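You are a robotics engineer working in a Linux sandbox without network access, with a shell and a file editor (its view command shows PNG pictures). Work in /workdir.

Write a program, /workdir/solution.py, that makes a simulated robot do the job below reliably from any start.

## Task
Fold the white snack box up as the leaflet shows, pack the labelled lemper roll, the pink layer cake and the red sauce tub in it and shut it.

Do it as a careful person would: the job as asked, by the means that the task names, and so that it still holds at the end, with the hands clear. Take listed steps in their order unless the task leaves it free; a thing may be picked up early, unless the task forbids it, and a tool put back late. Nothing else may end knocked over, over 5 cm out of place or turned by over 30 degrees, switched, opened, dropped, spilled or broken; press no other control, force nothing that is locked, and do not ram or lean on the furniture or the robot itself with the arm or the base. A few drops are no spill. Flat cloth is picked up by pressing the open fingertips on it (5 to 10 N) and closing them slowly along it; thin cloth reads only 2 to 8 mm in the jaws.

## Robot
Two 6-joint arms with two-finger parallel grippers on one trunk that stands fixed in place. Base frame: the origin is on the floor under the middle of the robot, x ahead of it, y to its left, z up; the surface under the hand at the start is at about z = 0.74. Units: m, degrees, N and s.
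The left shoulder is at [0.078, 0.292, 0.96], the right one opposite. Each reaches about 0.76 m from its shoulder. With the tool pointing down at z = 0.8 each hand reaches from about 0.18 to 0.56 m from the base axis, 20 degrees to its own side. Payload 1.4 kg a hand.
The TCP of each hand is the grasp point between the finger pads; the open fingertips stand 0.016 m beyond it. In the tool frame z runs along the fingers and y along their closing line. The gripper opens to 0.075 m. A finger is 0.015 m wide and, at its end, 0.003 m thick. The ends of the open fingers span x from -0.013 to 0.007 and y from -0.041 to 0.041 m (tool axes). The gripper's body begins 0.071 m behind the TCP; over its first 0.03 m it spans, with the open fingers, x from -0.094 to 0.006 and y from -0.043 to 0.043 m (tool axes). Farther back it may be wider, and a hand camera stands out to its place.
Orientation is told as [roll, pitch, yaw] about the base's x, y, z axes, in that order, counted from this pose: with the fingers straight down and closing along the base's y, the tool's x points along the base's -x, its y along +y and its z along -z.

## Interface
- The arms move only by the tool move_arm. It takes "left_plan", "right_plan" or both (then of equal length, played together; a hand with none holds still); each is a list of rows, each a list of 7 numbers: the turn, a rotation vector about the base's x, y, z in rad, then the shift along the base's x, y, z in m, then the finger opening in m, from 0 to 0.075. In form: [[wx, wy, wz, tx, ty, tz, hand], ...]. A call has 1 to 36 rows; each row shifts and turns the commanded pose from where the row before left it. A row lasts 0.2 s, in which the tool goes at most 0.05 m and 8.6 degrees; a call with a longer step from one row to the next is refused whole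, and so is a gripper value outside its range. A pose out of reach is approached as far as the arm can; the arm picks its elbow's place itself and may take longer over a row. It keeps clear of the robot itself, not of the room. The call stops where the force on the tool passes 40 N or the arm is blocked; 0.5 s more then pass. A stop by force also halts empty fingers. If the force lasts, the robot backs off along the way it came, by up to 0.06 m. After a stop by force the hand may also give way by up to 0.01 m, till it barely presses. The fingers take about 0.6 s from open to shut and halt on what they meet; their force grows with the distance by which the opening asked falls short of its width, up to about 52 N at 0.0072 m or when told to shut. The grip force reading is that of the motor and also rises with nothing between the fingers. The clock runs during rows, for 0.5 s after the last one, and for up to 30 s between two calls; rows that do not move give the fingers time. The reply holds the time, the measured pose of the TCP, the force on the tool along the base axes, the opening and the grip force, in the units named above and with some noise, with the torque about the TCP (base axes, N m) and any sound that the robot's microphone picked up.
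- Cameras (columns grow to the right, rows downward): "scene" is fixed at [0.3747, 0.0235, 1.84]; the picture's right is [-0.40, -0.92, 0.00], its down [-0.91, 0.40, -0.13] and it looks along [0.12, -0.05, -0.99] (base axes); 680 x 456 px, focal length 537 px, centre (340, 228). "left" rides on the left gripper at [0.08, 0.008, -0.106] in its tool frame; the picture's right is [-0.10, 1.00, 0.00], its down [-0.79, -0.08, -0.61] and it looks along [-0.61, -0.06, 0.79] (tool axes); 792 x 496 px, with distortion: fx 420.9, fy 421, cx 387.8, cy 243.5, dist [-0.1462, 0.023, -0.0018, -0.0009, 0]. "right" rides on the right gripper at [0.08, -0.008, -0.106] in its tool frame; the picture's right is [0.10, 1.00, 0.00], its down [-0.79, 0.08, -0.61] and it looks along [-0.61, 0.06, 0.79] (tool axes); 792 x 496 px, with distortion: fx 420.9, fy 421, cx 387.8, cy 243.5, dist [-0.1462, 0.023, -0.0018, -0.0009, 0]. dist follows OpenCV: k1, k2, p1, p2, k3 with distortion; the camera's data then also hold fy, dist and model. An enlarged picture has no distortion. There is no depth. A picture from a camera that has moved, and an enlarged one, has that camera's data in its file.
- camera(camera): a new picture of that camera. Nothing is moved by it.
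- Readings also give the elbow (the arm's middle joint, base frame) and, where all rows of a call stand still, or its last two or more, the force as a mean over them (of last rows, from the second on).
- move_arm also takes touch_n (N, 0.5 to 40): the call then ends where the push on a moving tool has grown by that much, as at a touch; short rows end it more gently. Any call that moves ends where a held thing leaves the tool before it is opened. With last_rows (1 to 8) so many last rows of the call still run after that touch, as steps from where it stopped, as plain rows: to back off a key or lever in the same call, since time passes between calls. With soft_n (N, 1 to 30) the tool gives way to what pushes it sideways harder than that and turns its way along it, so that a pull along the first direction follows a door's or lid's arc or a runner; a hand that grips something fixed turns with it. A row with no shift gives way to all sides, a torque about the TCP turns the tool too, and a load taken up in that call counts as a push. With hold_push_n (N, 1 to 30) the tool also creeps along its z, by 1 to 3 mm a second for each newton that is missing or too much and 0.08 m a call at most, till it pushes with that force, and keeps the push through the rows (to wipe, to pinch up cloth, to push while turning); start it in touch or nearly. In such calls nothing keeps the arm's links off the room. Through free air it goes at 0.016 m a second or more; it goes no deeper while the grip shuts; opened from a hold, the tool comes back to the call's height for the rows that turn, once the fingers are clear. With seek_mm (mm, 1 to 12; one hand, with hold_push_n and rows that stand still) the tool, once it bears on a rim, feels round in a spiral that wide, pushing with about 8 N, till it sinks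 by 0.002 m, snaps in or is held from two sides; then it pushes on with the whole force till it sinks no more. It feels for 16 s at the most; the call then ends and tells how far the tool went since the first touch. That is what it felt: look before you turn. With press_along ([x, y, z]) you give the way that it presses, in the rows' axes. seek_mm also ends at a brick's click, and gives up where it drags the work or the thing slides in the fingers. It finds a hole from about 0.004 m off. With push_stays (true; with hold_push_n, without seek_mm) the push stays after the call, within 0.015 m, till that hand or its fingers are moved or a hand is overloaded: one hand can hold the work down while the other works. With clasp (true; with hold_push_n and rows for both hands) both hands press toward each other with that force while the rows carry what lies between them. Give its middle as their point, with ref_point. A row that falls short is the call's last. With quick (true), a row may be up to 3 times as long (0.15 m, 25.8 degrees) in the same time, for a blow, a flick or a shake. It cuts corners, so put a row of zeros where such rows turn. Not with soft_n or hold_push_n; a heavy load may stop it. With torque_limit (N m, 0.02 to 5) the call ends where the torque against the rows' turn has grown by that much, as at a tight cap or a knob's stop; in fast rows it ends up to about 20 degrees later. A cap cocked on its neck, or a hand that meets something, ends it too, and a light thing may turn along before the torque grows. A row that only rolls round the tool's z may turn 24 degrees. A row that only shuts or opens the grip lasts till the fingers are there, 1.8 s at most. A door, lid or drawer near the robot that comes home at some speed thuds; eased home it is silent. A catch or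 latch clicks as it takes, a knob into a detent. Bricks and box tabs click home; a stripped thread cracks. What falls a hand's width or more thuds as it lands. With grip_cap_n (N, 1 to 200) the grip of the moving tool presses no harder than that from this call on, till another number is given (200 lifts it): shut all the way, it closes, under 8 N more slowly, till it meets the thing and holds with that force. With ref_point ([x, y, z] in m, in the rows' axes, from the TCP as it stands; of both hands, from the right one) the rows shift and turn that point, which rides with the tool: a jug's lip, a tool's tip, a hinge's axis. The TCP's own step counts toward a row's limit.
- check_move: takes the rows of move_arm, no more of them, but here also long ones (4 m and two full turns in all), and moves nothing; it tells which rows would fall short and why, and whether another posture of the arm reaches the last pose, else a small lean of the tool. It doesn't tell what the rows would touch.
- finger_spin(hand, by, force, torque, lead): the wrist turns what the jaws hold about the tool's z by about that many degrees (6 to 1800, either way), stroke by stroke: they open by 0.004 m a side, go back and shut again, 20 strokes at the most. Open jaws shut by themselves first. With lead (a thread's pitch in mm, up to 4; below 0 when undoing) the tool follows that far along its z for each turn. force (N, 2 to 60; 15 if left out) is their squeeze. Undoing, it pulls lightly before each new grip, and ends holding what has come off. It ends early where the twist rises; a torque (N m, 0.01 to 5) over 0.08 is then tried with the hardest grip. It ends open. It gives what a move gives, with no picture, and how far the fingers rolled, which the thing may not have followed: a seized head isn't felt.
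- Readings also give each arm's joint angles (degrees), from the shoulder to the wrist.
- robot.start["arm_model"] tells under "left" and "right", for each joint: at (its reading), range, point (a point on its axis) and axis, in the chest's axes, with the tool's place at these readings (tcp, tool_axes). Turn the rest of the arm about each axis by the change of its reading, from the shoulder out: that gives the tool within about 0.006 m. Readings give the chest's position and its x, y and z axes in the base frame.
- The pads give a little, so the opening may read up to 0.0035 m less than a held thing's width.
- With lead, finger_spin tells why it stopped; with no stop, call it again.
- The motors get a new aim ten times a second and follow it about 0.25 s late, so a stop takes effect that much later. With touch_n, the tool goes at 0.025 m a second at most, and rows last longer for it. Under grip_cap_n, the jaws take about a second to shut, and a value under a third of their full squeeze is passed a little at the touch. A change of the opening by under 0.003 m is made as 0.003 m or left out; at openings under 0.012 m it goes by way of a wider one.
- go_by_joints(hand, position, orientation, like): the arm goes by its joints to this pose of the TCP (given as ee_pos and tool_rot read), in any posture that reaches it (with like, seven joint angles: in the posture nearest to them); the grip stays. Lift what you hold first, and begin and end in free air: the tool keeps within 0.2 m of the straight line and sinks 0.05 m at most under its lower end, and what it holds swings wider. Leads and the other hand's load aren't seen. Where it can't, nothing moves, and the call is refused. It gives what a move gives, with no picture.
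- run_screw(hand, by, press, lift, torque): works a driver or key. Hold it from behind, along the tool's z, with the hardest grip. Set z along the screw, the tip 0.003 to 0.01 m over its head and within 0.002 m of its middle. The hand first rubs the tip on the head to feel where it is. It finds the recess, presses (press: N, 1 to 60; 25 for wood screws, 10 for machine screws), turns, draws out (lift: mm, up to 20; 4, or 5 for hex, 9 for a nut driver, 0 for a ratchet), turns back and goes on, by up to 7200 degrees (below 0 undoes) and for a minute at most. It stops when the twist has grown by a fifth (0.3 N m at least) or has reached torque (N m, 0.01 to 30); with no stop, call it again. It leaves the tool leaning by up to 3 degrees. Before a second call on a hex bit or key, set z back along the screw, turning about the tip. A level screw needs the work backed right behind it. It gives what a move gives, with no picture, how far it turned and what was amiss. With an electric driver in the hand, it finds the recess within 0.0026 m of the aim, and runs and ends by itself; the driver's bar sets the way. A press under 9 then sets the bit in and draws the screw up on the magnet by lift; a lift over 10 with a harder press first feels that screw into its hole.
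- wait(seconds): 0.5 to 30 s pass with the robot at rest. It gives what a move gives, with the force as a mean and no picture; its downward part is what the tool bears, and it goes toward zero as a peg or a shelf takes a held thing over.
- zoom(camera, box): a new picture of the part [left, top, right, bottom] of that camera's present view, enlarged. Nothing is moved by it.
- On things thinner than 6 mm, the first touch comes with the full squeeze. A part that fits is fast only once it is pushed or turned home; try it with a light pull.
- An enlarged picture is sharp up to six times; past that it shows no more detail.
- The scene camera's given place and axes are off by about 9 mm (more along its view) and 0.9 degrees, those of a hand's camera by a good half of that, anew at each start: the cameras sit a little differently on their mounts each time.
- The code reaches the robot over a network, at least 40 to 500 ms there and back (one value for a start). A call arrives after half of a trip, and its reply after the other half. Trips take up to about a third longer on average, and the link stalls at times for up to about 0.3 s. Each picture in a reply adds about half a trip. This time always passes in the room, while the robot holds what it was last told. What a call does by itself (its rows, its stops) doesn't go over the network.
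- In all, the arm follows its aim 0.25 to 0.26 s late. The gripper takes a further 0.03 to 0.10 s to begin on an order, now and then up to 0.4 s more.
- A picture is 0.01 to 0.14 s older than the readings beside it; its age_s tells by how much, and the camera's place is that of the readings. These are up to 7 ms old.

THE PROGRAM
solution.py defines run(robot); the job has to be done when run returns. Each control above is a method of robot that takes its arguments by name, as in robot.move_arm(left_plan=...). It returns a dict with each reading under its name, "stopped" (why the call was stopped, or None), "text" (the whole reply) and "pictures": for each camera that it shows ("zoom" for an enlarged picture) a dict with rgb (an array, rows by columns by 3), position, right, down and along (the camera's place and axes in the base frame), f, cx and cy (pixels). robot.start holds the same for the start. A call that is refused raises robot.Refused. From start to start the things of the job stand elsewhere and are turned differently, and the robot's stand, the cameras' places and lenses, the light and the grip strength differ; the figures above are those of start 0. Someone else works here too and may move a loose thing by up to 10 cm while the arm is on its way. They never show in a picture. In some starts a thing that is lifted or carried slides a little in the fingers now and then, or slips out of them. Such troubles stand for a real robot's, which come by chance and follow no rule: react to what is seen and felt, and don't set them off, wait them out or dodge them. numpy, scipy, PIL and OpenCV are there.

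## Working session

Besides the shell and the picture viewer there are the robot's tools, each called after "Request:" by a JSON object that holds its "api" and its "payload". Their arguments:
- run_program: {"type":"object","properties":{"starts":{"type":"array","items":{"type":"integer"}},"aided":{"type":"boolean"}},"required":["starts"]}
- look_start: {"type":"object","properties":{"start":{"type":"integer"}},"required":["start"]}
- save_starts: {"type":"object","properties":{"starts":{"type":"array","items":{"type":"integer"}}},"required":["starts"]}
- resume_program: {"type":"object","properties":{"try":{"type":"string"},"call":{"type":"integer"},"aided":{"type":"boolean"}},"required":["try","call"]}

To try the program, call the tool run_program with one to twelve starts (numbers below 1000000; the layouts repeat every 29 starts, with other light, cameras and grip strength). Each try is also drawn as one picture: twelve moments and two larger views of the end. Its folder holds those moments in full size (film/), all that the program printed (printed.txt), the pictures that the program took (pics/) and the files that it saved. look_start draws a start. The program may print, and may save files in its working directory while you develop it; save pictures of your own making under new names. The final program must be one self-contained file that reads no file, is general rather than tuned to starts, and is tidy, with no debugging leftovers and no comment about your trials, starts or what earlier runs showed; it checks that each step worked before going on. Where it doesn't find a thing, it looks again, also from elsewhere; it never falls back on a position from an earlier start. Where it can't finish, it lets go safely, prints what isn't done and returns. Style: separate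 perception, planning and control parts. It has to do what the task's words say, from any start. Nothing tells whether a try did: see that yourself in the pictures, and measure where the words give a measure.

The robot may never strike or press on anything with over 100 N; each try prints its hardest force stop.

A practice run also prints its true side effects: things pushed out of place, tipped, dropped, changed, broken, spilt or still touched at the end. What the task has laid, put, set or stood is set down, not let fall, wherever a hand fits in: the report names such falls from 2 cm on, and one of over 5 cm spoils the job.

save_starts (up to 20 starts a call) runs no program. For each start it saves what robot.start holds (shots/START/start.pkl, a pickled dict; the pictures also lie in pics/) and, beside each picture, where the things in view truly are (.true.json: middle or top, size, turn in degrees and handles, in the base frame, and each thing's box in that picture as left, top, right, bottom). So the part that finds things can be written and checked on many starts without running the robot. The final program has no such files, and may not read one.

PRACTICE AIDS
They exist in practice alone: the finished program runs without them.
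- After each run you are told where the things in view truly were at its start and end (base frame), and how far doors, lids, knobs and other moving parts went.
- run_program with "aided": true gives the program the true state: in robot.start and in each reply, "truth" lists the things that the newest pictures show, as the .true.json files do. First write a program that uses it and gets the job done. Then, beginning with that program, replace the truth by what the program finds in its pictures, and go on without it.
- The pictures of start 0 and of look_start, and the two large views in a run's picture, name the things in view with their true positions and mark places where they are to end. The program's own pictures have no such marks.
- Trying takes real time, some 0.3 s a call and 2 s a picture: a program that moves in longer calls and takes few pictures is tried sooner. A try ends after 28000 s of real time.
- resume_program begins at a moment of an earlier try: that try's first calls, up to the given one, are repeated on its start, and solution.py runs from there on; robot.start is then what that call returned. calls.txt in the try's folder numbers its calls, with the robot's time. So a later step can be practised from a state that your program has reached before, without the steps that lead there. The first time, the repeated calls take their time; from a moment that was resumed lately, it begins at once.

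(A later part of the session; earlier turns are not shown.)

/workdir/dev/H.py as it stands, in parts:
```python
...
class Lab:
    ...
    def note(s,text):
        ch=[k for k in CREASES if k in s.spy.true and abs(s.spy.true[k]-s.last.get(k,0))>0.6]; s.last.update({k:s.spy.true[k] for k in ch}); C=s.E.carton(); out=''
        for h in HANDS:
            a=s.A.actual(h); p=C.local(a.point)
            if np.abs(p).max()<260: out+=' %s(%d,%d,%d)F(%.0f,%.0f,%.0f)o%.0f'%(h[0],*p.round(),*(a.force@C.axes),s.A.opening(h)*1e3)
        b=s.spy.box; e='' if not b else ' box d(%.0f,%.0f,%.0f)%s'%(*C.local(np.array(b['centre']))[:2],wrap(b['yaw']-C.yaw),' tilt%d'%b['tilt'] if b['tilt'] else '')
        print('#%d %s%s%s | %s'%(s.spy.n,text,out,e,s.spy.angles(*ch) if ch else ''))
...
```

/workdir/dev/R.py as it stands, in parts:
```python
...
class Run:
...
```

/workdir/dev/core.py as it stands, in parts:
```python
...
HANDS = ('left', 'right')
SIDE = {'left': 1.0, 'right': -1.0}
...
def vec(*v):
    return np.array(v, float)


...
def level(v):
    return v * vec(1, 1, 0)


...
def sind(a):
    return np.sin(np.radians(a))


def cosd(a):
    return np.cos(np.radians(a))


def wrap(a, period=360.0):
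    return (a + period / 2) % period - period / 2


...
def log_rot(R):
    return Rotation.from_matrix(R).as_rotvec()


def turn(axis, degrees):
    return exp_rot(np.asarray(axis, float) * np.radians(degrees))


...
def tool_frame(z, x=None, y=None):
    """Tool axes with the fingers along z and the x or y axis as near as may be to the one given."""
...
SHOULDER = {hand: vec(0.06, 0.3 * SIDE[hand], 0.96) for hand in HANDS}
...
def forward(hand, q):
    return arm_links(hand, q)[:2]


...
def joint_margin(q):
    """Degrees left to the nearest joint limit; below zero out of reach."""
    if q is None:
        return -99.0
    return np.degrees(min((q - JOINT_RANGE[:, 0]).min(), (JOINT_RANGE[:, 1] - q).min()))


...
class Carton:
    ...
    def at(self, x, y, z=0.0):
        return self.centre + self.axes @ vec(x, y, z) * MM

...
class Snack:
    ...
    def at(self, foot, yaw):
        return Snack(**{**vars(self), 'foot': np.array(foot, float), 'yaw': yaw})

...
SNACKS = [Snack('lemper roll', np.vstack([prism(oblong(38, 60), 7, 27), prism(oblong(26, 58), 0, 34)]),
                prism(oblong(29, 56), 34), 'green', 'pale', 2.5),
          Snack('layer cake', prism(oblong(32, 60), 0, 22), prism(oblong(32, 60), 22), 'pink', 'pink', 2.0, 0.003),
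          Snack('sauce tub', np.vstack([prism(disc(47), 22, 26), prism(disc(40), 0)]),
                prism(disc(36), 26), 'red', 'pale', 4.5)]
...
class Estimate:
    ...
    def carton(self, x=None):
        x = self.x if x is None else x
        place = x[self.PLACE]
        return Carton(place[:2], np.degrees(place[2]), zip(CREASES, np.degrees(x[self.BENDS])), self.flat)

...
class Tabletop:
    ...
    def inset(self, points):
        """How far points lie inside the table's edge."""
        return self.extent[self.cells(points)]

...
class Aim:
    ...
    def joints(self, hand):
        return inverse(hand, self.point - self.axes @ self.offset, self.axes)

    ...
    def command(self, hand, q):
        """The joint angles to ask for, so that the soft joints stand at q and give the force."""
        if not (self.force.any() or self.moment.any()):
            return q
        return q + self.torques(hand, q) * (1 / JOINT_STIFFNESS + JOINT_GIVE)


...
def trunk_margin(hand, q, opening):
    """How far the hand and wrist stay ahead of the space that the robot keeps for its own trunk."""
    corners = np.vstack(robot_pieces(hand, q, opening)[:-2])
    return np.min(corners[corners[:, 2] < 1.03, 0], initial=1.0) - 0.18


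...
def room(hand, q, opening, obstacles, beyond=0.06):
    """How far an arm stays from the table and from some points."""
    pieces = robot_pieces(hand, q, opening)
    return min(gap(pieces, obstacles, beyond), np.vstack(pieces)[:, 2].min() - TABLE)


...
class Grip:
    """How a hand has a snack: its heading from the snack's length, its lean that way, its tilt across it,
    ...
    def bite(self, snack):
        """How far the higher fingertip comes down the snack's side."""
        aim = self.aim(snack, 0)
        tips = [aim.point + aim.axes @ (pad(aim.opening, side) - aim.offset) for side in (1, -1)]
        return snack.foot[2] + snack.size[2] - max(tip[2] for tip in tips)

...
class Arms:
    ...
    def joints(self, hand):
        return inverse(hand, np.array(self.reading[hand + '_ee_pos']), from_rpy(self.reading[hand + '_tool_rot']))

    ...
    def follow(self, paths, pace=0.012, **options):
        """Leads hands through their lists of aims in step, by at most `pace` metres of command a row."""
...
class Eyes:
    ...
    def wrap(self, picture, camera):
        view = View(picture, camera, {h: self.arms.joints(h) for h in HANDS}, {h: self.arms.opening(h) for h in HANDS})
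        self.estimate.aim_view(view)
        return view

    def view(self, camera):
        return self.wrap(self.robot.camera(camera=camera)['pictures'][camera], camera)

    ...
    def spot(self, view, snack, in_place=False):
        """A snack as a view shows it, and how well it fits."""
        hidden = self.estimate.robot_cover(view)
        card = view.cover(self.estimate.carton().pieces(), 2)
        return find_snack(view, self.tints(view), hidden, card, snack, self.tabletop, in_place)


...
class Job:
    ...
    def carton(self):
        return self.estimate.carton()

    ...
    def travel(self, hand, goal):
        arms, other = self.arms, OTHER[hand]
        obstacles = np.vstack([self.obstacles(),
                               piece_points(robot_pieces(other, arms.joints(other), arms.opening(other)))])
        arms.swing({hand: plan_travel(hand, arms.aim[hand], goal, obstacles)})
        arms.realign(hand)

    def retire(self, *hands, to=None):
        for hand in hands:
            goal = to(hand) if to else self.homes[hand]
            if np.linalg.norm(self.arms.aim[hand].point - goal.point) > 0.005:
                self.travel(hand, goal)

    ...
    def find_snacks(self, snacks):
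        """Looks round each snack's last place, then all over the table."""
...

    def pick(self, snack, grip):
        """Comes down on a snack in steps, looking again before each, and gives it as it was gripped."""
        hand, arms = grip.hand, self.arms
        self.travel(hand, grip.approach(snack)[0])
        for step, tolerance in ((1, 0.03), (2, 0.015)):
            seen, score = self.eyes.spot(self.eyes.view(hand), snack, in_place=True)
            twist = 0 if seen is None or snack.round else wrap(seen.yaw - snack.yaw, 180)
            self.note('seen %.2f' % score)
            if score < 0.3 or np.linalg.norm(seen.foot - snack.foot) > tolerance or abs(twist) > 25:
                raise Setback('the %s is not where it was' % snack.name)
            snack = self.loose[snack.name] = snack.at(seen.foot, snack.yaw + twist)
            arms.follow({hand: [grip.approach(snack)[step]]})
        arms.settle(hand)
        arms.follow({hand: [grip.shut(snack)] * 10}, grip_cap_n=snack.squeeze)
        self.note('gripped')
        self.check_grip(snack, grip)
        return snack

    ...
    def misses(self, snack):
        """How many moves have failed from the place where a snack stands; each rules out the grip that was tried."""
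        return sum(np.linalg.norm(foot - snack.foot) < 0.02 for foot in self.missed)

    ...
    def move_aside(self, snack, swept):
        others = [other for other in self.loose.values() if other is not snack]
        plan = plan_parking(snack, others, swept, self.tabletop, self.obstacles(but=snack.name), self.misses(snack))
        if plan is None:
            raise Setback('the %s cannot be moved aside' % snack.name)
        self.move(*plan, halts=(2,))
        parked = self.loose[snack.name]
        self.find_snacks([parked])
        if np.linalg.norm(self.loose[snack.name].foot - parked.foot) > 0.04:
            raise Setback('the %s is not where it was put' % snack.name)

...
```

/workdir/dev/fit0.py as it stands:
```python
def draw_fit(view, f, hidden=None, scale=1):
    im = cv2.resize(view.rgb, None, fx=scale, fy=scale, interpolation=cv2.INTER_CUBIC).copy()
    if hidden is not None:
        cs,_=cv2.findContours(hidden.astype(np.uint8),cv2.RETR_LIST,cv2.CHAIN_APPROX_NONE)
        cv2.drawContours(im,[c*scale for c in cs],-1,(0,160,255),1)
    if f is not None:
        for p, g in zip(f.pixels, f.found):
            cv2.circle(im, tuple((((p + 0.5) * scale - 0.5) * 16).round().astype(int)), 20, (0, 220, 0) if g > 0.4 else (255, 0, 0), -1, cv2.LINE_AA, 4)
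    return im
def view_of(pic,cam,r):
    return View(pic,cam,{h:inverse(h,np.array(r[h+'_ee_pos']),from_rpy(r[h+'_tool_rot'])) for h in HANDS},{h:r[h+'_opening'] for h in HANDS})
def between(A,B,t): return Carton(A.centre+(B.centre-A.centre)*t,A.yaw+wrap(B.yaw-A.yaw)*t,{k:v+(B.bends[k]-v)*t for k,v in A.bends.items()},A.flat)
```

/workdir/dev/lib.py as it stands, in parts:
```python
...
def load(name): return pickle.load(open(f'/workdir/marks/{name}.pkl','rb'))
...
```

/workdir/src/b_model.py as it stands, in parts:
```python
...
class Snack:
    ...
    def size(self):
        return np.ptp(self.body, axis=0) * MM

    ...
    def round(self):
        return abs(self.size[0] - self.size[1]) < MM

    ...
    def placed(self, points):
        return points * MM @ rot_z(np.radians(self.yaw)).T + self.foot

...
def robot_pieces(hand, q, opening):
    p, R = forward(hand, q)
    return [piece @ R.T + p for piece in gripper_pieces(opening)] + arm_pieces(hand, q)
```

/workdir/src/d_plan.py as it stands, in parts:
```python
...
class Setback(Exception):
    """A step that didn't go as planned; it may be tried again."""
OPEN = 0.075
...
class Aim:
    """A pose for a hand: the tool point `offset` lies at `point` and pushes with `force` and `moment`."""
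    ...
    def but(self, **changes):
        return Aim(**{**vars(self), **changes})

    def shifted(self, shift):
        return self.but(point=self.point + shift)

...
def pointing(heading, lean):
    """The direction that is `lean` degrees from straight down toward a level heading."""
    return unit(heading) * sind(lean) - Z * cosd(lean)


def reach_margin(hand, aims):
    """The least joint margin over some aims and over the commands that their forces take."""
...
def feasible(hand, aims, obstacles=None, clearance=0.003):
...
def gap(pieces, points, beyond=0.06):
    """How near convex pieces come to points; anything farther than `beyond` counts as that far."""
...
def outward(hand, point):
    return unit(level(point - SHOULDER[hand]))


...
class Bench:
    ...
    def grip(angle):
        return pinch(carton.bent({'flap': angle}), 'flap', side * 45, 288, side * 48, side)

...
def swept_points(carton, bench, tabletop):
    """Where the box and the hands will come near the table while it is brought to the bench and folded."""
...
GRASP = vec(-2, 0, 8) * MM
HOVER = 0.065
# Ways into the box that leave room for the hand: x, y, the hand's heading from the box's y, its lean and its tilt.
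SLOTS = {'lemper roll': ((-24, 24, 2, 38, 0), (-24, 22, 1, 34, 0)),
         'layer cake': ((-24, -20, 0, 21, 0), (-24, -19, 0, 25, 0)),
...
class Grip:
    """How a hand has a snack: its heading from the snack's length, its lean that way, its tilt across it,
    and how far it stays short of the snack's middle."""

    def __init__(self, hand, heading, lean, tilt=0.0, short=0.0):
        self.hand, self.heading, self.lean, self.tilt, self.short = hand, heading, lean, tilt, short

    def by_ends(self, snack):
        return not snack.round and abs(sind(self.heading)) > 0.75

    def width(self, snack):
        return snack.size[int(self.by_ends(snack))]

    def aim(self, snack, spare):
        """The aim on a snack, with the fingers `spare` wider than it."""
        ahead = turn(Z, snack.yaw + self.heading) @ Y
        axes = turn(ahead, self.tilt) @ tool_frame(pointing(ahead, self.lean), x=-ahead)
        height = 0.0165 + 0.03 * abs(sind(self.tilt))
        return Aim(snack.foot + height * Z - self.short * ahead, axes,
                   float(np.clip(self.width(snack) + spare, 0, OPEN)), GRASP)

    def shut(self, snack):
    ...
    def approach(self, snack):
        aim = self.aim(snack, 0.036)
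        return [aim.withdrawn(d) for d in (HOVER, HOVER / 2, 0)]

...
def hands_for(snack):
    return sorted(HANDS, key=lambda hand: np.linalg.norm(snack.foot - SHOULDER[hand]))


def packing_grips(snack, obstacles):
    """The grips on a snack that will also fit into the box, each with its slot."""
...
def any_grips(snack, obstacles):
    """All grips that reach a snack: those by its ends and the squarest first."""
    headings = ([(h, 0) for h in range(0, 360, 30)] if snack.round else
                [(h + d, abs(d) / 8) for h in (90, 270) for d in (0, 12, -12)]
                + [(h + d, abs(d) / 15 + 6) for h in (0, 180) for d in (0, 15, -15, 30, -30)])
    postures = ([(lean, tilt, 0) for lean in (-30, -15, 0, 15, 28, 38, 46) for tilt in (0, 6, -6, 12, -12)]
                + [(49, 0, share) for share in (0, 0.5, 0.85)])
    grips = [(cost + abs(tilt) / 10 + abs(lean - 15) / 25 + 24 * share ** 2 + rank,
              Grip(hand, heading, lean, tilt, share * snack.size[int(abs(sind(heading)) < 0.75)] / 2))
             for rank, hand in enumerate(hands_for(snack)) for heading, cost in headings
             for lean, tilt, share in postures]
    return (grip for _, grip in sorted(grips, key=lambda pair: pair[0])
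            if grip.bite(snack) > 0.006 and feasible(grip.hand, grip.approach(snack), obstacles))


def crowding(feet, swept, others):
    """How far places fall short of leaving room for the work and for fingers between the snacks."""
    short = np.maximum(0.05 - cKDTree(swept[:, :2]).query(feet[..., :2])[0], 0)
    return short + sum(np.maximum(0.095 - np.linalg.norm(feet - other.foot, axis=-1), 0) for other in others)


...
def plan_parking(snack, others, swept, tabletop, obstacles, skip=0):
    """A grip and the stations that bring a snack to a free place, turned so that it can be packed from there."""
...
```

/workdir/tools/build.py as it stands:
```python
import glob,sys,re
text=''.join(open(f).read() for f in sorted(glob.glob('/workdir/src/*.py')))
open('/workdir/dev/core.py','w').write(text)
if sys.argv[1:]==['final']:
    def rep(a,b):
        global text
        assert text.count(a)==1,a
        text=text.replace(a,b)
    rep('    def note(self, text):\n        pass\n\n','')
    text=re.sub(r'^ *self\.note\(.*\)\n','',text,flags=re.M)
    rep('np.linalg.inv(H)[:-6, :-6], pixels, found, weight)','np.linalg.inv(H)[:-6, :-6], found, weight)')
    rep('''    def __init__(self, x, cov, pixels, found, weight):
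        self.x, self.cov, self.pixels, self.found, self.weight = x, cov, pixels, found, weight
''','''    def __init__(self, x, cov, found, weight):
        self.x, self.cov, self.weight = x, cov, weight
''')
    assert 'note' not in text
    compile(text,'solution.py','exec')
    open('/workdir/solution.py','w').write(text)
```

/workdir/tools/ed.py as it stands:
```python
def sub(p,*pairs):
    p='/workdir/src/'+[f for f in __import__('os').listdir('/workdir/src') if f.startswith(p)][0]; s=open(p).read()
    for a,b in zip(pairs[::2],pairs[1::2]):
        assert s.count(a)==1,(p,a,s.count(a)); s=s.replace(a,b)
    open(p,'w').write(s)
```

View /workdir/view/a.png

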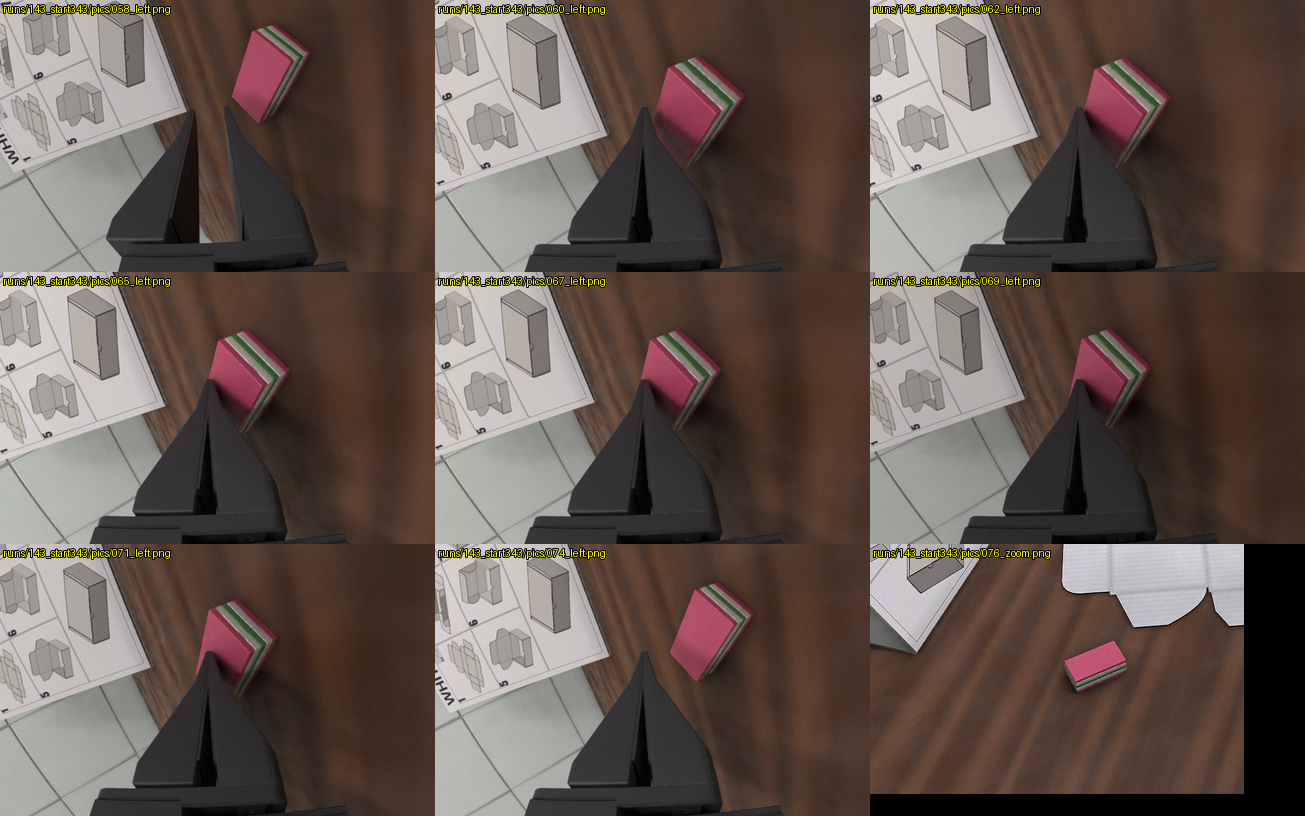

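```bash
cd /workdir; cat /tmp/gr.py; python3 /tmp/gr.py 2>&1 | cut -c1-260 | head -90
```

```text
import sys; sys.path.insert(0,'/workdir/dev')
from L import *
SN={'lemper roll':'labelled lemper roll','layer cake':'pink layer cake'}
obs=np.array([[2.,2,2]])
for s in range(29):
    T={}
    for f in glob.glob('/workdir/shots/%d/pics/*.true.json'%s)+glob.glob('/workdir/shots/%d/*.true.json'%s):
        d=json.load(open(f)); 
        for t in (d if isinstance(d,list) else d.get('things',d.get('truth'))): T[t['name']]=t
    out='%2d'%s
    for sn in SNACKS[:2]:
        t=T.get(SN[sn.name])
        if not t: out+=' ?'; continue
        k=sn.at(vec(*t['centre'][:2],TABLE),t['yaw'])
        g=next(any_grips(k,obs),None)
        d=min(np.linalg.norm(level(k.foot-SHOULDER[h])) for h in HANDS)
        out+=' | %s d%.3f '%(sn.name[-4:],d)+('none' if g is None else '%s h%d l%d t%d s%.0f bite%.0f %s'%(g.hand[0],g.heading,g.lean,g.tilt,g.short*1e3,g.bite(k)*1e3,'' if g.by_ends(k) else 'SIDE'))
    print(out)
 0 | roll d0.277 l h90 l0 t0 s0 bite26  | cake d0.508 l h90 l15 t0 s0 bite13 
 1 | roll d0.302 l h270 l15 t0 s0 bite25  | cake d0.444 l h270 l15 t0 s0 bite13 
 2 | roll d0.580 l h90 l28 t-6 s0 bite18  | cake d0.293 l h270 l15 t0 s0 bite13 
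 3 | roll d0.400 l h90 l15 t0 s0 bite25  | cake d0.201 r h195 l49 t0 s0 bite11 SIDE
 4 | roll d0.477 l h90 l15 t0 s0 bite25  | cake d0.598 l h0 l28 t0 s0 bite13 SIDE
 5 | roll d0.285 l h90 l-30 t0 s0 bite24  | cake d0.210 l h90 l-30 t0 s0 bite12 
 6 | roll d0.346 l h90 l15 t0 s0 bite25  | cake d0.503 l h270 l15 t0 s0 bite13 
 7 | roll d0.382 l h90 l15 t0 s0 bite25  | cake d0.553 l h90 l15 t0 s0 bite13 
 8 | roll d0.357 l h90 l15 t0 s0 bite25  | cake d0.447 l h90 l15 t0 s0 bite13 
 9 | roll d0.559 l h90 l28 t0 s0 bite25  | cake d0.328 l h270 l15 t0 s0 bite13 
10 | roll d0.187 l h270 l-30 t0 s0 bite24  | cake d0.478 l h90 l15 t0 s0 bite13 
11 | roll d0.661 l h258 l46 t-12 s0 bite11  | cake d0.383 l h90 l15 t0 s0 bite13 
12 | roll d0.449 l h270 l15 t0 s0 bite25  | cake d0.300 l h90 l28 t0 s0 bite13 
13 | roll d0.555 l h270 l28 t0 s0 bite25  | cake d0.372 l h270 l15 t0 s0 bite13 
14 | roll d0.247 l h90 l0 t0 s0 bite26  | cake d0.386 l h270 l15 t0 s0 bite13 
15 | roll d0.356 l h270 l15 t0 s0 bite25  | cake d0.499 l h90 l15 t0 s0 bite13 
16 | roll d0.435 l h90 l15 t0 s0 bite25  | cake d0.482 l h270 l15 t0 s0 bite13 
17 | roll d0.668 l h180 l46 t0 s0 bite23 SIDE | cake d0.435 l h90 l15 t0 s0 bite13 
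18 | roll d0.614 l h78 l28 t-12 s0 bite12  | cake d0.430 l h90 l15 t0 s0 bite13 
19 | roll d0.320 l h270 l15 t0 s0 bite25  | cake d0.527 l h270 l15 t0 s0 bite13 
20 | roll d0.494 l h90 l15 t0 s0 bite25  | cake d0.404 l h270 l15 t0 s0 bite13 
21 | roll d0.462 l h270 l15 t0 s0 bite25  | cake d0.299 l h270 l15 t0 s0 bite13 
22 | roll d0.289 l h90 l15 t0 s0 bite25  | cake d0.522 l h90 l15 t0 s0 bite13 
23 | roll d0.396 l h90 l15 t0 s0 bite25  | cake d0.563 l h90 l28 t0 s0 bite13 
24 | roll d0.472 l h270 l15 t0 s0 bite25  | cake d0.679 l h282 l49 t0 s0 bite11 
25 | roll d0.427 l h270 l15 t0 s0 bite25  | cake d0.228 l h270 l15 t0 s0 bite13 
26 | roll d0.389 l h90 l15 t0 s0 bite25  | cake d0.577 l h90 l28 t6 s0 bite6 
27 | roll d0.418 l h270 l15 t0 s0 bite25  | cake d0.430 l h90 l15 t0 s0 bite13 
28 | roll d0.478 l h90 l15 t0 s0 bite25  | cake d0.289 l h90 l15 t0 s0 bite13 
```

```bash
cd /workdir; python3 - <<'E'
import sys; sys.path.insert(0,'tools')
from ed import sub
sub('d','''    """How a hand has a snack: its heading from the snack's length, its lean that way, its tilt across it,
    and how far it stays short of the snack's middle."""

    def __init__(self, hand, heading, lean, tilt=0.0, short=0.0):
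        self.hand, self.heading, self.lean, self.tilt, self.short = hand, heading, lean, tilt, short

    def by_ends(self, snack):
        return not snack.round and abs(sind(self.heading)) > 0.75
''','''    """How a hand has a snack: its heading from the snack's length, its lean that way, its tilt across it,
    and how far it stays short of the snack's middle."""

    def __init__(self, hand, heading, lean, tilt=0.0, short=0.0):
        self.hand, self.heading, self.lean, self.tilt, self.short = hand, heading, lean, tilt, short

    def by_ends(self, snack):
        return not snack.round and abs(sind(self.heading)) > 0.75

    def sound(self, snack):
        """Whether the grip is neither at the very end of the arm's reach nor on the sides of a frail snack."""
        return self.lean < MOST_LEAN and (self.by_ends(snack) or snack.give > OPEN)
''')
sub('d','''HOVER = 0.065
''','''HOVER = 0.065
MOST_LEAN = 49  # beyond it the hand's camera meets the table
''')
sub('d',"[(49, 0, share) for share","[(MOST_LEAN, 0, share) for share")
s=open('src/d_plan.py').read()
s+='''

def plan_raking(snack, obstacles):
    """A hand and its aims for drawing a far snack nearer. Shut fingers lie on its far edge; with the camera turned
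    aside they reach farther than in a grip."""
    body = snack.placed(snack.body)
    hands = [hand for hand in hands_for(snack) if np.linalg.norm(level(snack.foot - SHOULDER[hand])) > 0.55]
    for way, hand, veer in product((0.07, 0.045), hands, (0, 20, -20, 40, -40)):
        out = turn(Z, veer) @ outward(hand, snack.foot)
        if gap([np.vstack([body - 0.01 * out, body - way * out])], obstacles) < 0.005:
            continue
        edge = snack.foot + (((body - snack.foot) @ out).max() + 0.004) * out + snack.size[2] * Z
        for lean, side in product((52, 58, 64), (1, -1)):
            axes = tool_frame(pointing(out, lean), x=side * SIDE[hand] * np.cross(out, Z))
            over = Aim(edge, axes, 0.0)
            end = over.shifted(-way * out)
            aims = [over.shifted(0.04 * Z - 0.03 * out), over.shifted(0.025 * Z), over, over.but(force=-2.3 * Z),
                    end.but(force=-2.3 * Z - 1.2 * out), end, end.shifted(0.04 * Z)]
            if reach_margin(hand, aims) > 12 and feasible(hand, aims, obstacles, 0.01):
                return hand, aims
    return None
'''
open('src/d_plan.py','w').write(s)
sub('g','''    def pick(self, snack, grip):
        """Comes down on a snack in steps, looking again before each, and gives it as it was gripped."""
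        hand, arms = grip.hand, self.arms
        self.travel(hand, grip.approach(snack)[0])
        for step, tolerance in ((1, 0.03), (2, 0.015)):
            seen, score = self.eyes.spot(self.eyes.view(hand), snack, in_place=True)
            twist = 0 if seen is None or snack.round else wrap(seen.yaw - snack.yaw, 180)
            self.note('seen %.2f' % score)
            if score < 0.3 or np.linalg.norm(seen.foot - snack.foot) > tolerance or abs(twist) > 25:
                raise Setback('the %s is not where it was' % snack.name)
            snack = self.loose[snack.name] = snack.at(seen.foot, snack.yaw + twist)
            arms.follow({hand: [grip.approach(snack)[step]]})
''','''    def confirm_snack(self, hand, snack, tolerance):
        """Makes sure that a snack has stayed in its place, and gives it as the hand's camera sees it."""
        seen, score = self.eyes.spot(self.eyes.view(hand), snack, in_place=True)
        twist = 0 if seen is None or snack.round else wrap(seen.yaw - snack.yaw, 180)
        self.note('seen %.2f' % score)
        if score < 0.3 or np.linalg.norm(seen.foot - snack.foot) > tolerance or abs(twist) > 25:
            raise Setback('the %s is not where it was' % snack.name)
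        self.loose[snack.name] = snack.at(seen.foot, snack.yaw + twist)
        return self.loose[snack.name]

    def rake(self, snack, hand, aims):
        self.travel(hand, aims[0])
        shift = self.confirm_snack(hand, snack, 0.03).foot - snack.foot
        self.arms.follow({hand: [aim.shifted(shift) for aim in aims[1:]]}, pace=0.008)
        self.note('set down raked')
        self.retire(hand)
        self.find_snacks([snack])
        return self.loose[snack.name]

    def pick(self, snack, grip):
        """Comes down on a snack in steps, looking again before each, and gives it as it was gripped."""
        hand, arms = grip.hand, self.arms
        self.travel(hand, grip.approach(snack)[0])
        for step, tolerance in ((1, 0.03), (2, 0.015)):
            snack = self.confirm_snack(hand, snack, tolerance)
            arms.follow({hand: [grip.approach(snack)[step]]})
''')
sub('g','''        others = [other for other in self.loose.values() if other is not snack]
        plan = plan_parking(snack, others, swept, self.tabletop, self.obstacles(but=snack.name), self.misses(snack))
        if plan is None:
''','''        """Takes a snack to a free place; one that is hard to grip where it stands is first drawn nearer."""
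        others = [other for other in self.loose.values() if other is not snack]
        obstacles = self.obstacles(but=snack.name)
        for may_rake in (True, True, True, False):
            plan = plan_parking(snack, others, swept, self.tabletop, obstacles, self.misses(snack))
            easy = plan and plan[0].sound(snack) and self.misses(snack) < 2
            raking = may_rake and not easy and plan_raking(snack, obstacles)
            if not raking:
                break
            snack = self.rake(snack, *raking)
        if plan is None:
''')
E
python3 tools/build.py; ls runs | grep -E "^14[0-3]"; cat > /tmp/far3.py <<'E'
import sys,pickle,json,time; sys.path.insert(0,'/workdir/dev')
from H import *
for st in (343,314,322,294,323,301,307,316):
    m=pickle.load(open('/workdir/runs/142_start%d/0.pkl'%st,'rb')); J=m['J']
    swept=swept_points(J.carton,J.bench,J.tabletop)
    for name in J.loose:
        s=J.loose[name]; s.give=[k.give for k in SNACKS if k.name==name][0]
        obs=J.obstacles(but=name)
        if not (crowding(s.foot,swept,[])>0.008 or not any(packing_grips(s,obs))): continue
        out='%d(%d) %s'%(st,st%29,name[-4:])
        for k in range(4):
            t=time.time(); others=[o for n,o in J.loose.items() if n!=name]
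            plan=plan_parking(s,others,swept,J.tabletop,obs,0); g=plan and plan[0]
            out+=' | %s d%.3f '%((s.foot[:2]*1e3).round(),min(np.linalg.norm(level(s.foot-SHOULDER[h])) for h in HANDS))+('none' if not g else '%s h%d l%d t%d s%.0f'%(g.hand[0],g.heading,g.lean,g.tilt,g.short*1e3))+' %.1fs'%(time.time()-t)
            if g and g.sound(s): break
            r=plan_raking(s,obs)
            if not r: out+=' norake'; break
            d=r[1][4].point-r[1][3].point; out+=' RAKE %s %s lean %.0f'%(r[0][0],(d*1e3).round(),np.degrees(np.arccos(-r[1][0].axes[2,2]))); s=s.at(s.foot+d*0.68,s.yaw)
        if plan: J.loose[name]=plan[1][-1]
        print(out)
E
python3 /tmp/far3.py
```

```text
140_start33
140_start4
140_start62
140_start91
141_start33
141_start4
141_start46
141_start75
142_start294
142_start300
142_start301
142_start305
142_start307
142_start308
142_start310
142_start314
142_start316
142_start322
142_start323
142_start343
143_start343
343(24) roll | [519. 137.] d0.487 l h90 l15 t0 s0 0.3s
343(24) cake | [690.  14.] d0.692 l h102 l49 t0 s8 0.8s RAKE l [-64.  29.   0.] lean 52 | [647.  33.] d0.645 l h90 l46 t0 s0 0.7s
314(24) roll | [518. 139.] d0.486 l h90 l15 t0 s0 0.3s
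314(24) cake | [690.  12.] d0.693 l h102 l49 t0 s8 0.9s RAKE l [-64.  29.   0.] lean 52 | [646.  32.] d0.645 l h90 l46 t0 s0 0.8s
322(3) roll | [456. 308.] d0.396 l h270 l15 t0 s0 0.3s
322(3) cake | [223. 189.] d0.197 r h195 l49 t0 s15 1.0s norake
294(4) roll | [515. 118.] d0.490 l h90 l15 t0 s0 0.3s
294(4) cake | [662. 185.] d0.613 l h180 l38 t0 s0 0.4s RAKE l [-69.  13.   0.] lean 52 | [616. 194.] d0.566 l h270 l28 t-6 s0 4.2s
323(4) roll | [515. 117.] d0.490 l h90 l15 t0 s0 0.3s
323(4) cake | [661. 185.] d0.611 l h180 l38 t0 s0 0.4s RAKE l [-69.  13.   0.] lean 52 | [614. 194.] d0.564 l h270 l28 t-6 s0 4.2s
301(11) roll | [696. 152.] d0.652 l h258 l46 t-12 s0 0.5s
301(11) cake | [432. 245.] d0.376 l h90 l15 t0 s0 0.3s
307(17) roll | [672.  60.] d0.657 l h180 l46 t0 s0 0.5s
307(17) cake | [424.  76.] d0.428 l h90 l15 t0 s0 0.3s
316(26) roll | [432. 227.] d0.379 l h90 l15 t0 s0 0.3s
316(26) cake | [608. 162.] d0.565 l h90 l38 t0 s0 0.3s
```

```bash
cd /workdir; cat > /tmp/far4.py <<'E'
import sys,pickle,json,time; sys.path.insert(0,'/workdir/dev')
from H import *
m=pickle.load(open('/workdir/runs/142_start322/0.pkl','rb')); J=m['J']
print({n:(s.foot*1e3,s.yaw) for n,s in J.loose.items()},J.carton.centre*1e3,J.carton.yaw,m['things']['pink layer cake'])
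snack=J.loose['layer cake']; obs=J.obstacles(but='layer cake'); body=snack.placed(snack.body); way=.07
print('inset',J.tabletop.inset(snack.foot))
for hand in HANDS:
  for head in range(0,360,20):
    out=vec(cosd(head),sind(head),0)
    g=gap([np.vstack([body - 0.01 * out, body - way * out])], obs)
    edge = snack.foot + (((body - snack.foot) @ out).max() + 0.004) * out + snack.size[2] * Z
    ok=[]
    for lean,roll in product((20,30,40,52,58,64),(0,90,-90,180)):
        axes = tool_frame(pointing(out, lean), x=turn(Z,roll)@out)
        over = Aim(edge, axes, 0.0); end = over.shifted(-way * out)
        aims = [over.shifted(0.04 * Z - 0.03 * out), over.shifted(0.025 * Z), over, over.but(force=-2.3 * Z),end.but(force=-2.3 * Z - 1.2 * out), end, end.shifted(0.04 * Z)]
        r=reach_margin(hand,aims)
        if r>5 and feasible(hand,aims,obs,0.01): ok.append((lean,roll,round(r)))
    if ok: print(hand,head,'gap %.0f'%(g*1e3),ok)
for hand in HANDS:
  for h in (90,270,78,102,258,282):
    for lean in (-45,-30,-15,0,15,28,38,46):
      for tilt in (0,6,-6,12,-12):
        g=Grip(hand,h,lean,tilt); A=g.approach(snack); r=reach_margin(hand,A)
        if r>0 and g.bite(snack)>0.004: print(hand,h,lean,tilt,round(r),[round(trunk_margin(hand,a.joints(hand),a.opening)*1e3) for a in A],[round(room(hand,a.joints(hand),a.opening,obs)*1e3) for a in A])
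E
python3 /tmp/far4.py | head -70
```

```text
{'lemper roll': (array([456.4, 308. , 740. ]), np.float64(59.55)), 'layer cake': (array([223.1, 188.7, 740. ]), np.float64(218.25)), 'sauce tub': (array([ 310.8, -394.9,  740. ]), np.float64(0.0))} [ 306.7 -125.7  740. ] 247.10020373319563 {'name': 'pink layer cake', 'centre': [0.229, 0.192, 0.751], 'size': [0.032, 0.06, 0.022], 'yaw': -141.0, 'tilt': 0, 'foot_top_z': [0.74, 0.762]}
inset 0.060000002
left 220 gap 60 [(52, -90, 13)]
left 90 -45 0 23 [46, 28, 10] [17, 13, 7]
left 90 -45 6 20 [49, 29, 10] [17, 15, 5]
left 90 -45 -6 25 [43, 26, 10] [17, 19, 5]
left 90 -30 0 35 [23, 11, -2] [60, 36, 7]
left 90 -30 6 30 [37, 22, 8] [60, 34, 6]
left 90 -30 -6 38 [10, -1, -12] [60, 34, 6]
left 90 -15 0 34 [-18, -25, -31] [60, 40, 8]
left 90 -15 6 38 [-5, -14, -23] [60, 38, 7]
left 90 -15 -6 30 [-31, -35, -40] [60, 38, 7]
left 90 0 0 27 [-57, -57, -57] [60, 41, 9]
left 90 0 6 32 [-45, -47, -49] [60, 40, 8]
left 90 0 -6 21 [-70, -68, -66] [60, 40, 8]
left 90 15 0 21 [-96, -90, -83] [60, 38, 7]
left 90 15 6 28 [-85, -80, -76] [60, 37, 6]
left 90 15 -6 16 [-107, -99, -90] [60, 37, 6]
left 90 28 0 20 [-124, -112, -100] [60, 35, 6]
left 90 28 6 23 [-115, -105, -95] [60, 34, 5]
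left 90 28 -6 14 [-132, -118, -105] [60, 34, 5]
left 90 38 0 8 [-140, -124, -108] [57, 31, 6]
left 90 38 6 10 [-133, -119, -105] [56, 30, 5]
left 90 38 -6 5 [-146, -129, -111] [56, 30, 5]
left 270 -45 0 33 [-161, -143, -125] [53, 30, 7]
left 270 -45 6 29 [-170, -151, -131] [51, 28, 5]
left 270 -45 -6 36 [-152, -135, -119] [51, 28, 5]
left 270 -30 0 25 [-127, -115, -102] [60, 36, 7]
left 270 -30 6 21 [-140, -125, -110] [60, 34, 6]
left 270 -30 -6 30 [-115, -104, -93] [60, 34, 6]
left 270 -15 0 21 [-92, -85, -79] [60, 40, 8]
left 270 -15 6 15 [-101, -93, -85] [60, 38, 7]
left 270 -15 -6 26 [-83, -78, -74] [60, 38, 7]
left 270 0 0 21 [-60, -60, -60] [60, 41, 8]
left 270 0 6 15 [-71, -69, -67] [60, 40, 8]
left 270 0 -6 23 [-51, -53, -55] [60, 40, 8]
left 270 15 0 4 [-28, -35, -42] [60, 38, 7]
left 270 15 6 1 [-39, -43, -48] [60, 37, 6]
left 270 15 -6 7 [-18, -26, -35] [60, 37, 6]
left 78 -45 0 18 [57, 36, 16] [29, 16, 7]
left 78 -45 6 15 [59, 37, 16] [29, 24, 5]
left 78 -45 -6 19 [55, 35, 16] [31, 18, 5]
left 78 -30 0 31 [27, 12, -2] [60, 36, 7]
left 78 -30 6 26 [37, 21, 5] [60, 34, 6]
left 78 -30 -6 33 [18, 4, -9] [60, 34, 6]
left 78 -15 0 38 [-20, -28, -36] [60, 40, 8]
left 78 -15 6 36 [-11, -20, -29] [60, 38, 7]
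left 78 -15 -6 35 [-30, -36, -42] [60, 38, 7]
left 78 0 0 28 [-64, -64, -64] [60, 41, 8]
left 78 0 6 33 [-56, -58, -59] [60, 40, 8]
left 78 0 -6 24 [-74, -73, -71] [60, 40, 8]
left 78 15 0 20 [-110, -102, -95] [60, 38, 7]
left 78 15 6 26 [-102, -95, -89] [60, 37, 6]
left 78 15 -6 15 [-118, -109, -100] [60, 37, 6]
left 78 28 0 16 [-141, -127, -114] [60, 35, 6]
left 78 28 6 22 [-135, -122, -110] [60, 34, 5]
left 78 28 -6 10 [-147, -132, -117] [60, 34, 5]
left 78 38 0 15 [-159, -141, -123] [57, 31, 6]
left 78 38 6 21 [-155, -138, -121] [56, 30, 5]
left 78 38 -6 9 [-164, -145, -126] [56, 30, 5]
left 78 46 0 7 [-170, -149, -128] [51, 28, 6]
left 78 46 6 10 [-166, -147, -127] [50, 27, 5]
left 78 46 -6 4 [-173, -151, -129] [50, 27, 5]
left 102 -45 0 30 [35, 20, 5] [24, 30, 7]
left 102 -45 6 26 [38, 22, 5] [24, 27, 5]
left 102 -45 -6 32 [31, 18, 5] [26, 28, 5]
left 102 -30 0 38 [21, 10, 0] [60, 36, 7]
left 102 -30 6 35 [31, 18, 5] [60, 34, 6]
left 102 -30 -6 34 [4, -4, -12] [60, 34, 6]
left 102 -15 0 30 [-13, -19, -24] [60, 40, 8]
```

View /workdir/runs/142_start322/pics/002_scene.png

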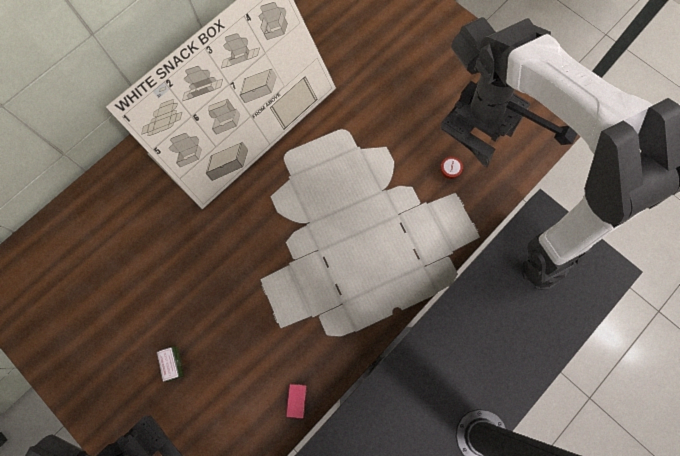

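```bash
cd /workdir; grep MARK runs/142_start322/log.txt | head -2; cat > solution.py <<'E'
import sys,os; sys.path.insert(0,'/workdir/dev')
from R import *
def run(robot):
  with open('log.txt','w',buffering=1) as f, contextlib.redirect_stdout(f):
    R=Run(robot,'142_start322/0'); J=R.J; A=J.arms; hand='left'
    s=J.loose['layer cake']
    J.travel(hand,Grip(hand,90,-45).approach(s.at(s.foot+vec(.05,0,.08),s.yaw))[0])
    p0,R0=forward(hand,A.command[hand])
    for y in (0.19,0.33):
     for h,lean,tilt in ((90,-45,0),(90,-30,0),(90,-15,0),(60,-45,0)):
      out=[]
      for x in (0.225,0.21,0.195,0.18,0.165):
        a=Grip(hand,h,lean,tilt).approach(s.at((x,y,TABLE),s.yaw))[-1]; q=a.joints(hand)
        if joint_margin(q)<1: continue
        p,Rr=forward(hand,q); r=robot.check_move(left_plan=[[float(v) for v in (*log_rot(Rr@R0.T),*(p-p0),0.075)]])
        P=robot_pieces(hand,q,0.075)[:-2]; k=int(np.argmin([np.min(c[c[:,2]<1.03,0],initial=1) for c in P]))
        print(y,h,lean,x,'margin %.0f piece %d'%(trunk_margin(hand,q,.075)*1e3,k),r['text'][:150].replace('\n',' '))
E
```

```text
MARK 0 call 22 t=30
MARK 1 call 232 t=378
```

Request:
{"api": "resume_program", "payload": {"try": "142_start322", "call": 22, "aided": true}}

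```text
start 322: the program ran to its end; ended at 40 s after 41 calls; force stops 0; side effects: none; picture: runs/144_start322/film.png
truly, at the start (base frame, m): white snack box middle [0.321, -0.121, 0.741], turned -111.0 degrees; labelled lemper roll middle [0.46, 0.319, 0.757], turned -119.0 degrees; white snack box inside top [0.325, -0.122, 0.743], turned -111.0 degrees; pink layer cake middle [0.229, 0.192, 0.751], turned -141.0 degrees; red sauce tub middle [0.331, -0.39, 0.753], turned 122.0 degrees; white snack box right back ear middle [0.363, -0.269, 0.741], turned to 0.0 degrees (shut 90.0, open 0.0); white snack box back wall middle [0.409, -0.155, 0.741], turned to -0.0 degrees (shut 90.0, open 0.0); white snack box right lid wing middle [0.455, -0.293, 0.741], turned to 0.0 degrees (shut 90.0, open 0.0); white snack box right outer wall middle [0.273, -0.243, 0.741], turned to 0.0 degrees (shut 90.0, open 0.0); white snack box lid middle [0.495, -0.189, 0.741], turned to -0.0 degrees (shut 90.0, open 0.0); white snack box right wall top middle [0.26, -0.276, 0.741], turned to 0.0 degrees (shut 90.0, open 0.0); white snack box right inner wall middle [0.247, -0.309, 0.741], turned to 0.0 degrees (shut 90.0, open 0.0); white snack box left inner wall middle [0.395, 0.067, 0.741], turned to 0.0 degrees (shut 90.0, open 0.0); white snack box left front ear middle [0.28, 0.027, 0.741], turned to -0.0 degrees (shut 90.0, open 0.0); white snack box left wall top middle [0.382, 0.034, 0.741], turned to 0.0 degrees (shut 90.0, open 0.0); white snack box left outer wall middle [0.369, 0.001, 0.741], turned to 0.0 degrees (shut 90.0, open 0.0)
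truly, at the end (base frame, m): white snack box middle [0.321, -0.121, 0.741], turned -111.0 degrees; labelled lemper roll middle [0.46, 0.319, 0.757], turned -119.0 degrees; white snack box inside top [0.325, -0.122, 0.743], turned -111.0 degrees; pink layer cake middle [0.229, 0.192, 0.751], turned -141.0 degrees; red sauce tub middle [0.331, -0.39, 0.753], turned 122.0 degrees; white snack box right inner wall middle [0.247, -0.309, 0.741], turned to 0.0 degrees (shut 90.0, open 0.0); white snack box left inner wall middle [0.395, 0.067, 0.741], turned to 0.0 degrees (shut 90.0, open 0.0); white snack box right wall top middle [0.26, -0.276, 0.741], turned to 0.0 degrees (shut 90.0, open 0.0); white snack box right back ear middle [0.363, -0.269, 0.741], turned to 0.0 degrees (shut 90.0, open 0.0); white snack box right outer wall middle [0.273, -0.243, 0.741], turned to 0.0 degrees (shut 90.0, open 0.0); white snack box left wall top middle [0.382, 0.034, 0.741], turned to 0.0 degrees (shut 90.0, open 0.0); white snack box left front ear middle [0.28, 0.027, 0.741], turned to -0.0 degrees (shut 90.0, open 0.0); white snack box left outer wall middle [0.369, 0.001, 0.741], turned to 0.0 degrees (shut 90.0, open 0.0); white snack box right lid wing middle [0.455, -0.293, 0.741], turned to 0.0 degrees (shut 90.0, open 0.0); white snack box right front ear middle [0.19, -0.201, 0.741], turned to -0.0 degrees (shut 90.0, open 0.0); white snack box back wall middle [0.409, -0.155, 0.741], turned to -0.0 degrees (shut 90.0, open 0.0)
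truly, parts that move: white snack box right back ear turns from 90 (shut) to 0 (open) degrees: 0 at the start, 0 to 0 on the way, 0 at the end; white snack box back wall turns from 90 (shut) to 0 (open) degrees: -0 at the start, -0 to -0 on the way, -0 at the end; white snack box right lid wing turns from 90 (shut) to 0 (open) degrees: 0 at the start, 0 to 0 on the way, 0 at the end; white snack box right outer wall turns from 90 (shut) to 0 (open) degrees: 0 at the start, 0 to 0 on the way, 0 at the end; white snack box lid turns from 90 (shut) to 0 (open) degrees: -0 at the start, -0 to -0 on the way, -0 at the end; white snack box right wall top turns from 90 (shut) to 0 (open) degrees: 0 at the start, 0 to 0 on the way, 0 at the end; white snack box right inner wall turns from 90 (shut) to 0 (open) degrees: 0 at the start, 0 to 0 on the way, 0 at the end; white snack box left inner wall turns from 90 (shut) to 0 (open) degrees: 0 at the start, 0 to 0 on the way, 0 at the end
```

```bash
cd /workdir; cat runs/144_start322/log.txt | cut -c1-200
```

```text
0.19 90 -45 0.225 margin 12 piece 0 every row is in reach
0.19 90 -45 0.21 margin -3 piece 0 every row is in reach
0.19 90 -45 0.195 margin -18 piece 0 every row is in reach
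0.19 90 -45 0.18 margin -33 piece 0 every row is in reach
0.19 90 -45 0.165 margin -48 piece 0 left hand would fall short: row 1 (row 1: the arm would meet the robot's body; short by 0.027 m and 0.0 degrees; no clear posture reaches the last pos
0.19 90 -30 0.225 margin -0 piece 7 every row is in reach
0.19 90 -30 0.21 margin -15 piece 7 every row is in reach
0.19 90 -30 0.195 margin -30 piece 7 every row is in reach
0.19 90 -30 0.18 margin -45 piece 7 left hand would fall short: row 1 (row 1: the arm would meet the robot's body; short by 0.01 m and 1.0 degrees; no clear posture reaches the last pose
0.19 90 -30 0.165 margin -60 piece 7 left hand would fall short: row 1 (row 1: the arm would meet the robot's body; short by 0.035 m and 3.0 degrees; no clear posture reaches the last pos
0.19 90 -15 0.225 margin -29 piece 7 every row is in reach
0.19 90 -15 0.21 margin -44 piece 7 every row is in reach
0.19 90 -15 0.195 margin -59 piece 7 every row is in reach
0.19 90 -15 0.18 margin -74 piece 7 left hand would fall short: row 1 (row 1: the arm would meet the robot's body; short by 0.02 m and 3.0 degrees; no clear posture reaches the last pose
0.19 90 -15 0.165 margin -89 piece 7 left hand would fall short: row 1 (row 1: the arm would meet the robot's body; short by 0.037 m and 6.0 degrees; no clear posture reaches the last pos
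0.19 60 -45 0.225 margin 29 piece 0 every row is in reach
0.19 60 -45 0.21 margin 14 piece 0 every row is in reach
0.19 60 -45 0.195 margin -1 piece 0 every row is in reach
0.19 60 -45 0.18 margin -16 piece 0 every row is in reach
0.19 60 -45 0.165 margin -31 piece 0 every row is in reach
0.33 90 -45 0.225 margin 12 piece 0 every row is in reach
0.33 90 -45 0.21 margin -3 piece 0 every row is in reach
0.33 90 -45 0.195 margin -18 piece 0 every row is in reach
0.33 90 -45 0.18 margin -33 piece 0 every row is in reach
0.33 90 -45 0.165 margin -48 piece 0 left hand would fall short: row 1 (row 1: the arm would meet the robot's body; short by 0.026 m and 0.0 degrees; no clear posture reaches the last pos
0.33 90 -30 0.225 margin -0 piece 7 every row is in reach
0.33 90 -30 0.21 margin -15 piece 7 every row is in reach
0.33 90 -30 0.195 margin -30 piece 7 every row is in reach
0.33 90 -30 0.18 margin -45 piece 7 left hand would fall short: row 1 (row 1: the arm would meet the robot's body; short by 0.008 m and 1.0 degrees; no clear posture reaches the last pos
0.33 90 -30 0.165 margin -60 piece 7 left hand would fall short: row 1 (row 1: the arm would meet the robot's body; short by 0.036 m and 2.0 degrees; no clear posture reaches the last pos
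0.33 90 -15 0.225 margin -29 piece 7 every row is in reach
0.33 90 -15 0.21 margin -44 piece 7 every row is in reach
0.33 90 -15 0.195 margin -59 piece 7 every row is in reach
0.33 90 -15 0.18 margin -74 piece 7 left hand would fall short: row 1 (row 1: the arm would meet the robot's body; short by 0.02 m and 3.0 degrees; no clear posture reaches the last pose
0.33 90 -15 0.165 margin -89 piece 7 left hand would fall short: row 1 (row 1: the arm would meet the robot's body; short by 0.042 m and 6.0 degrees; no clear posture reaches the last pos
0.33 60 -45 0.225 margin 29 piece 0 every row is in reach
0.33 60 -45 0.21 margin 14 piece 0 every row is in reach
0.33 60 -45 0.195 margin -1 piece 0 every row is in reach
0.33 60 -45 0.18 margin -16 piece 0 every row is in reach
0.33 60 -45 0.165 margin -31 piece 0 every row is in reach
```

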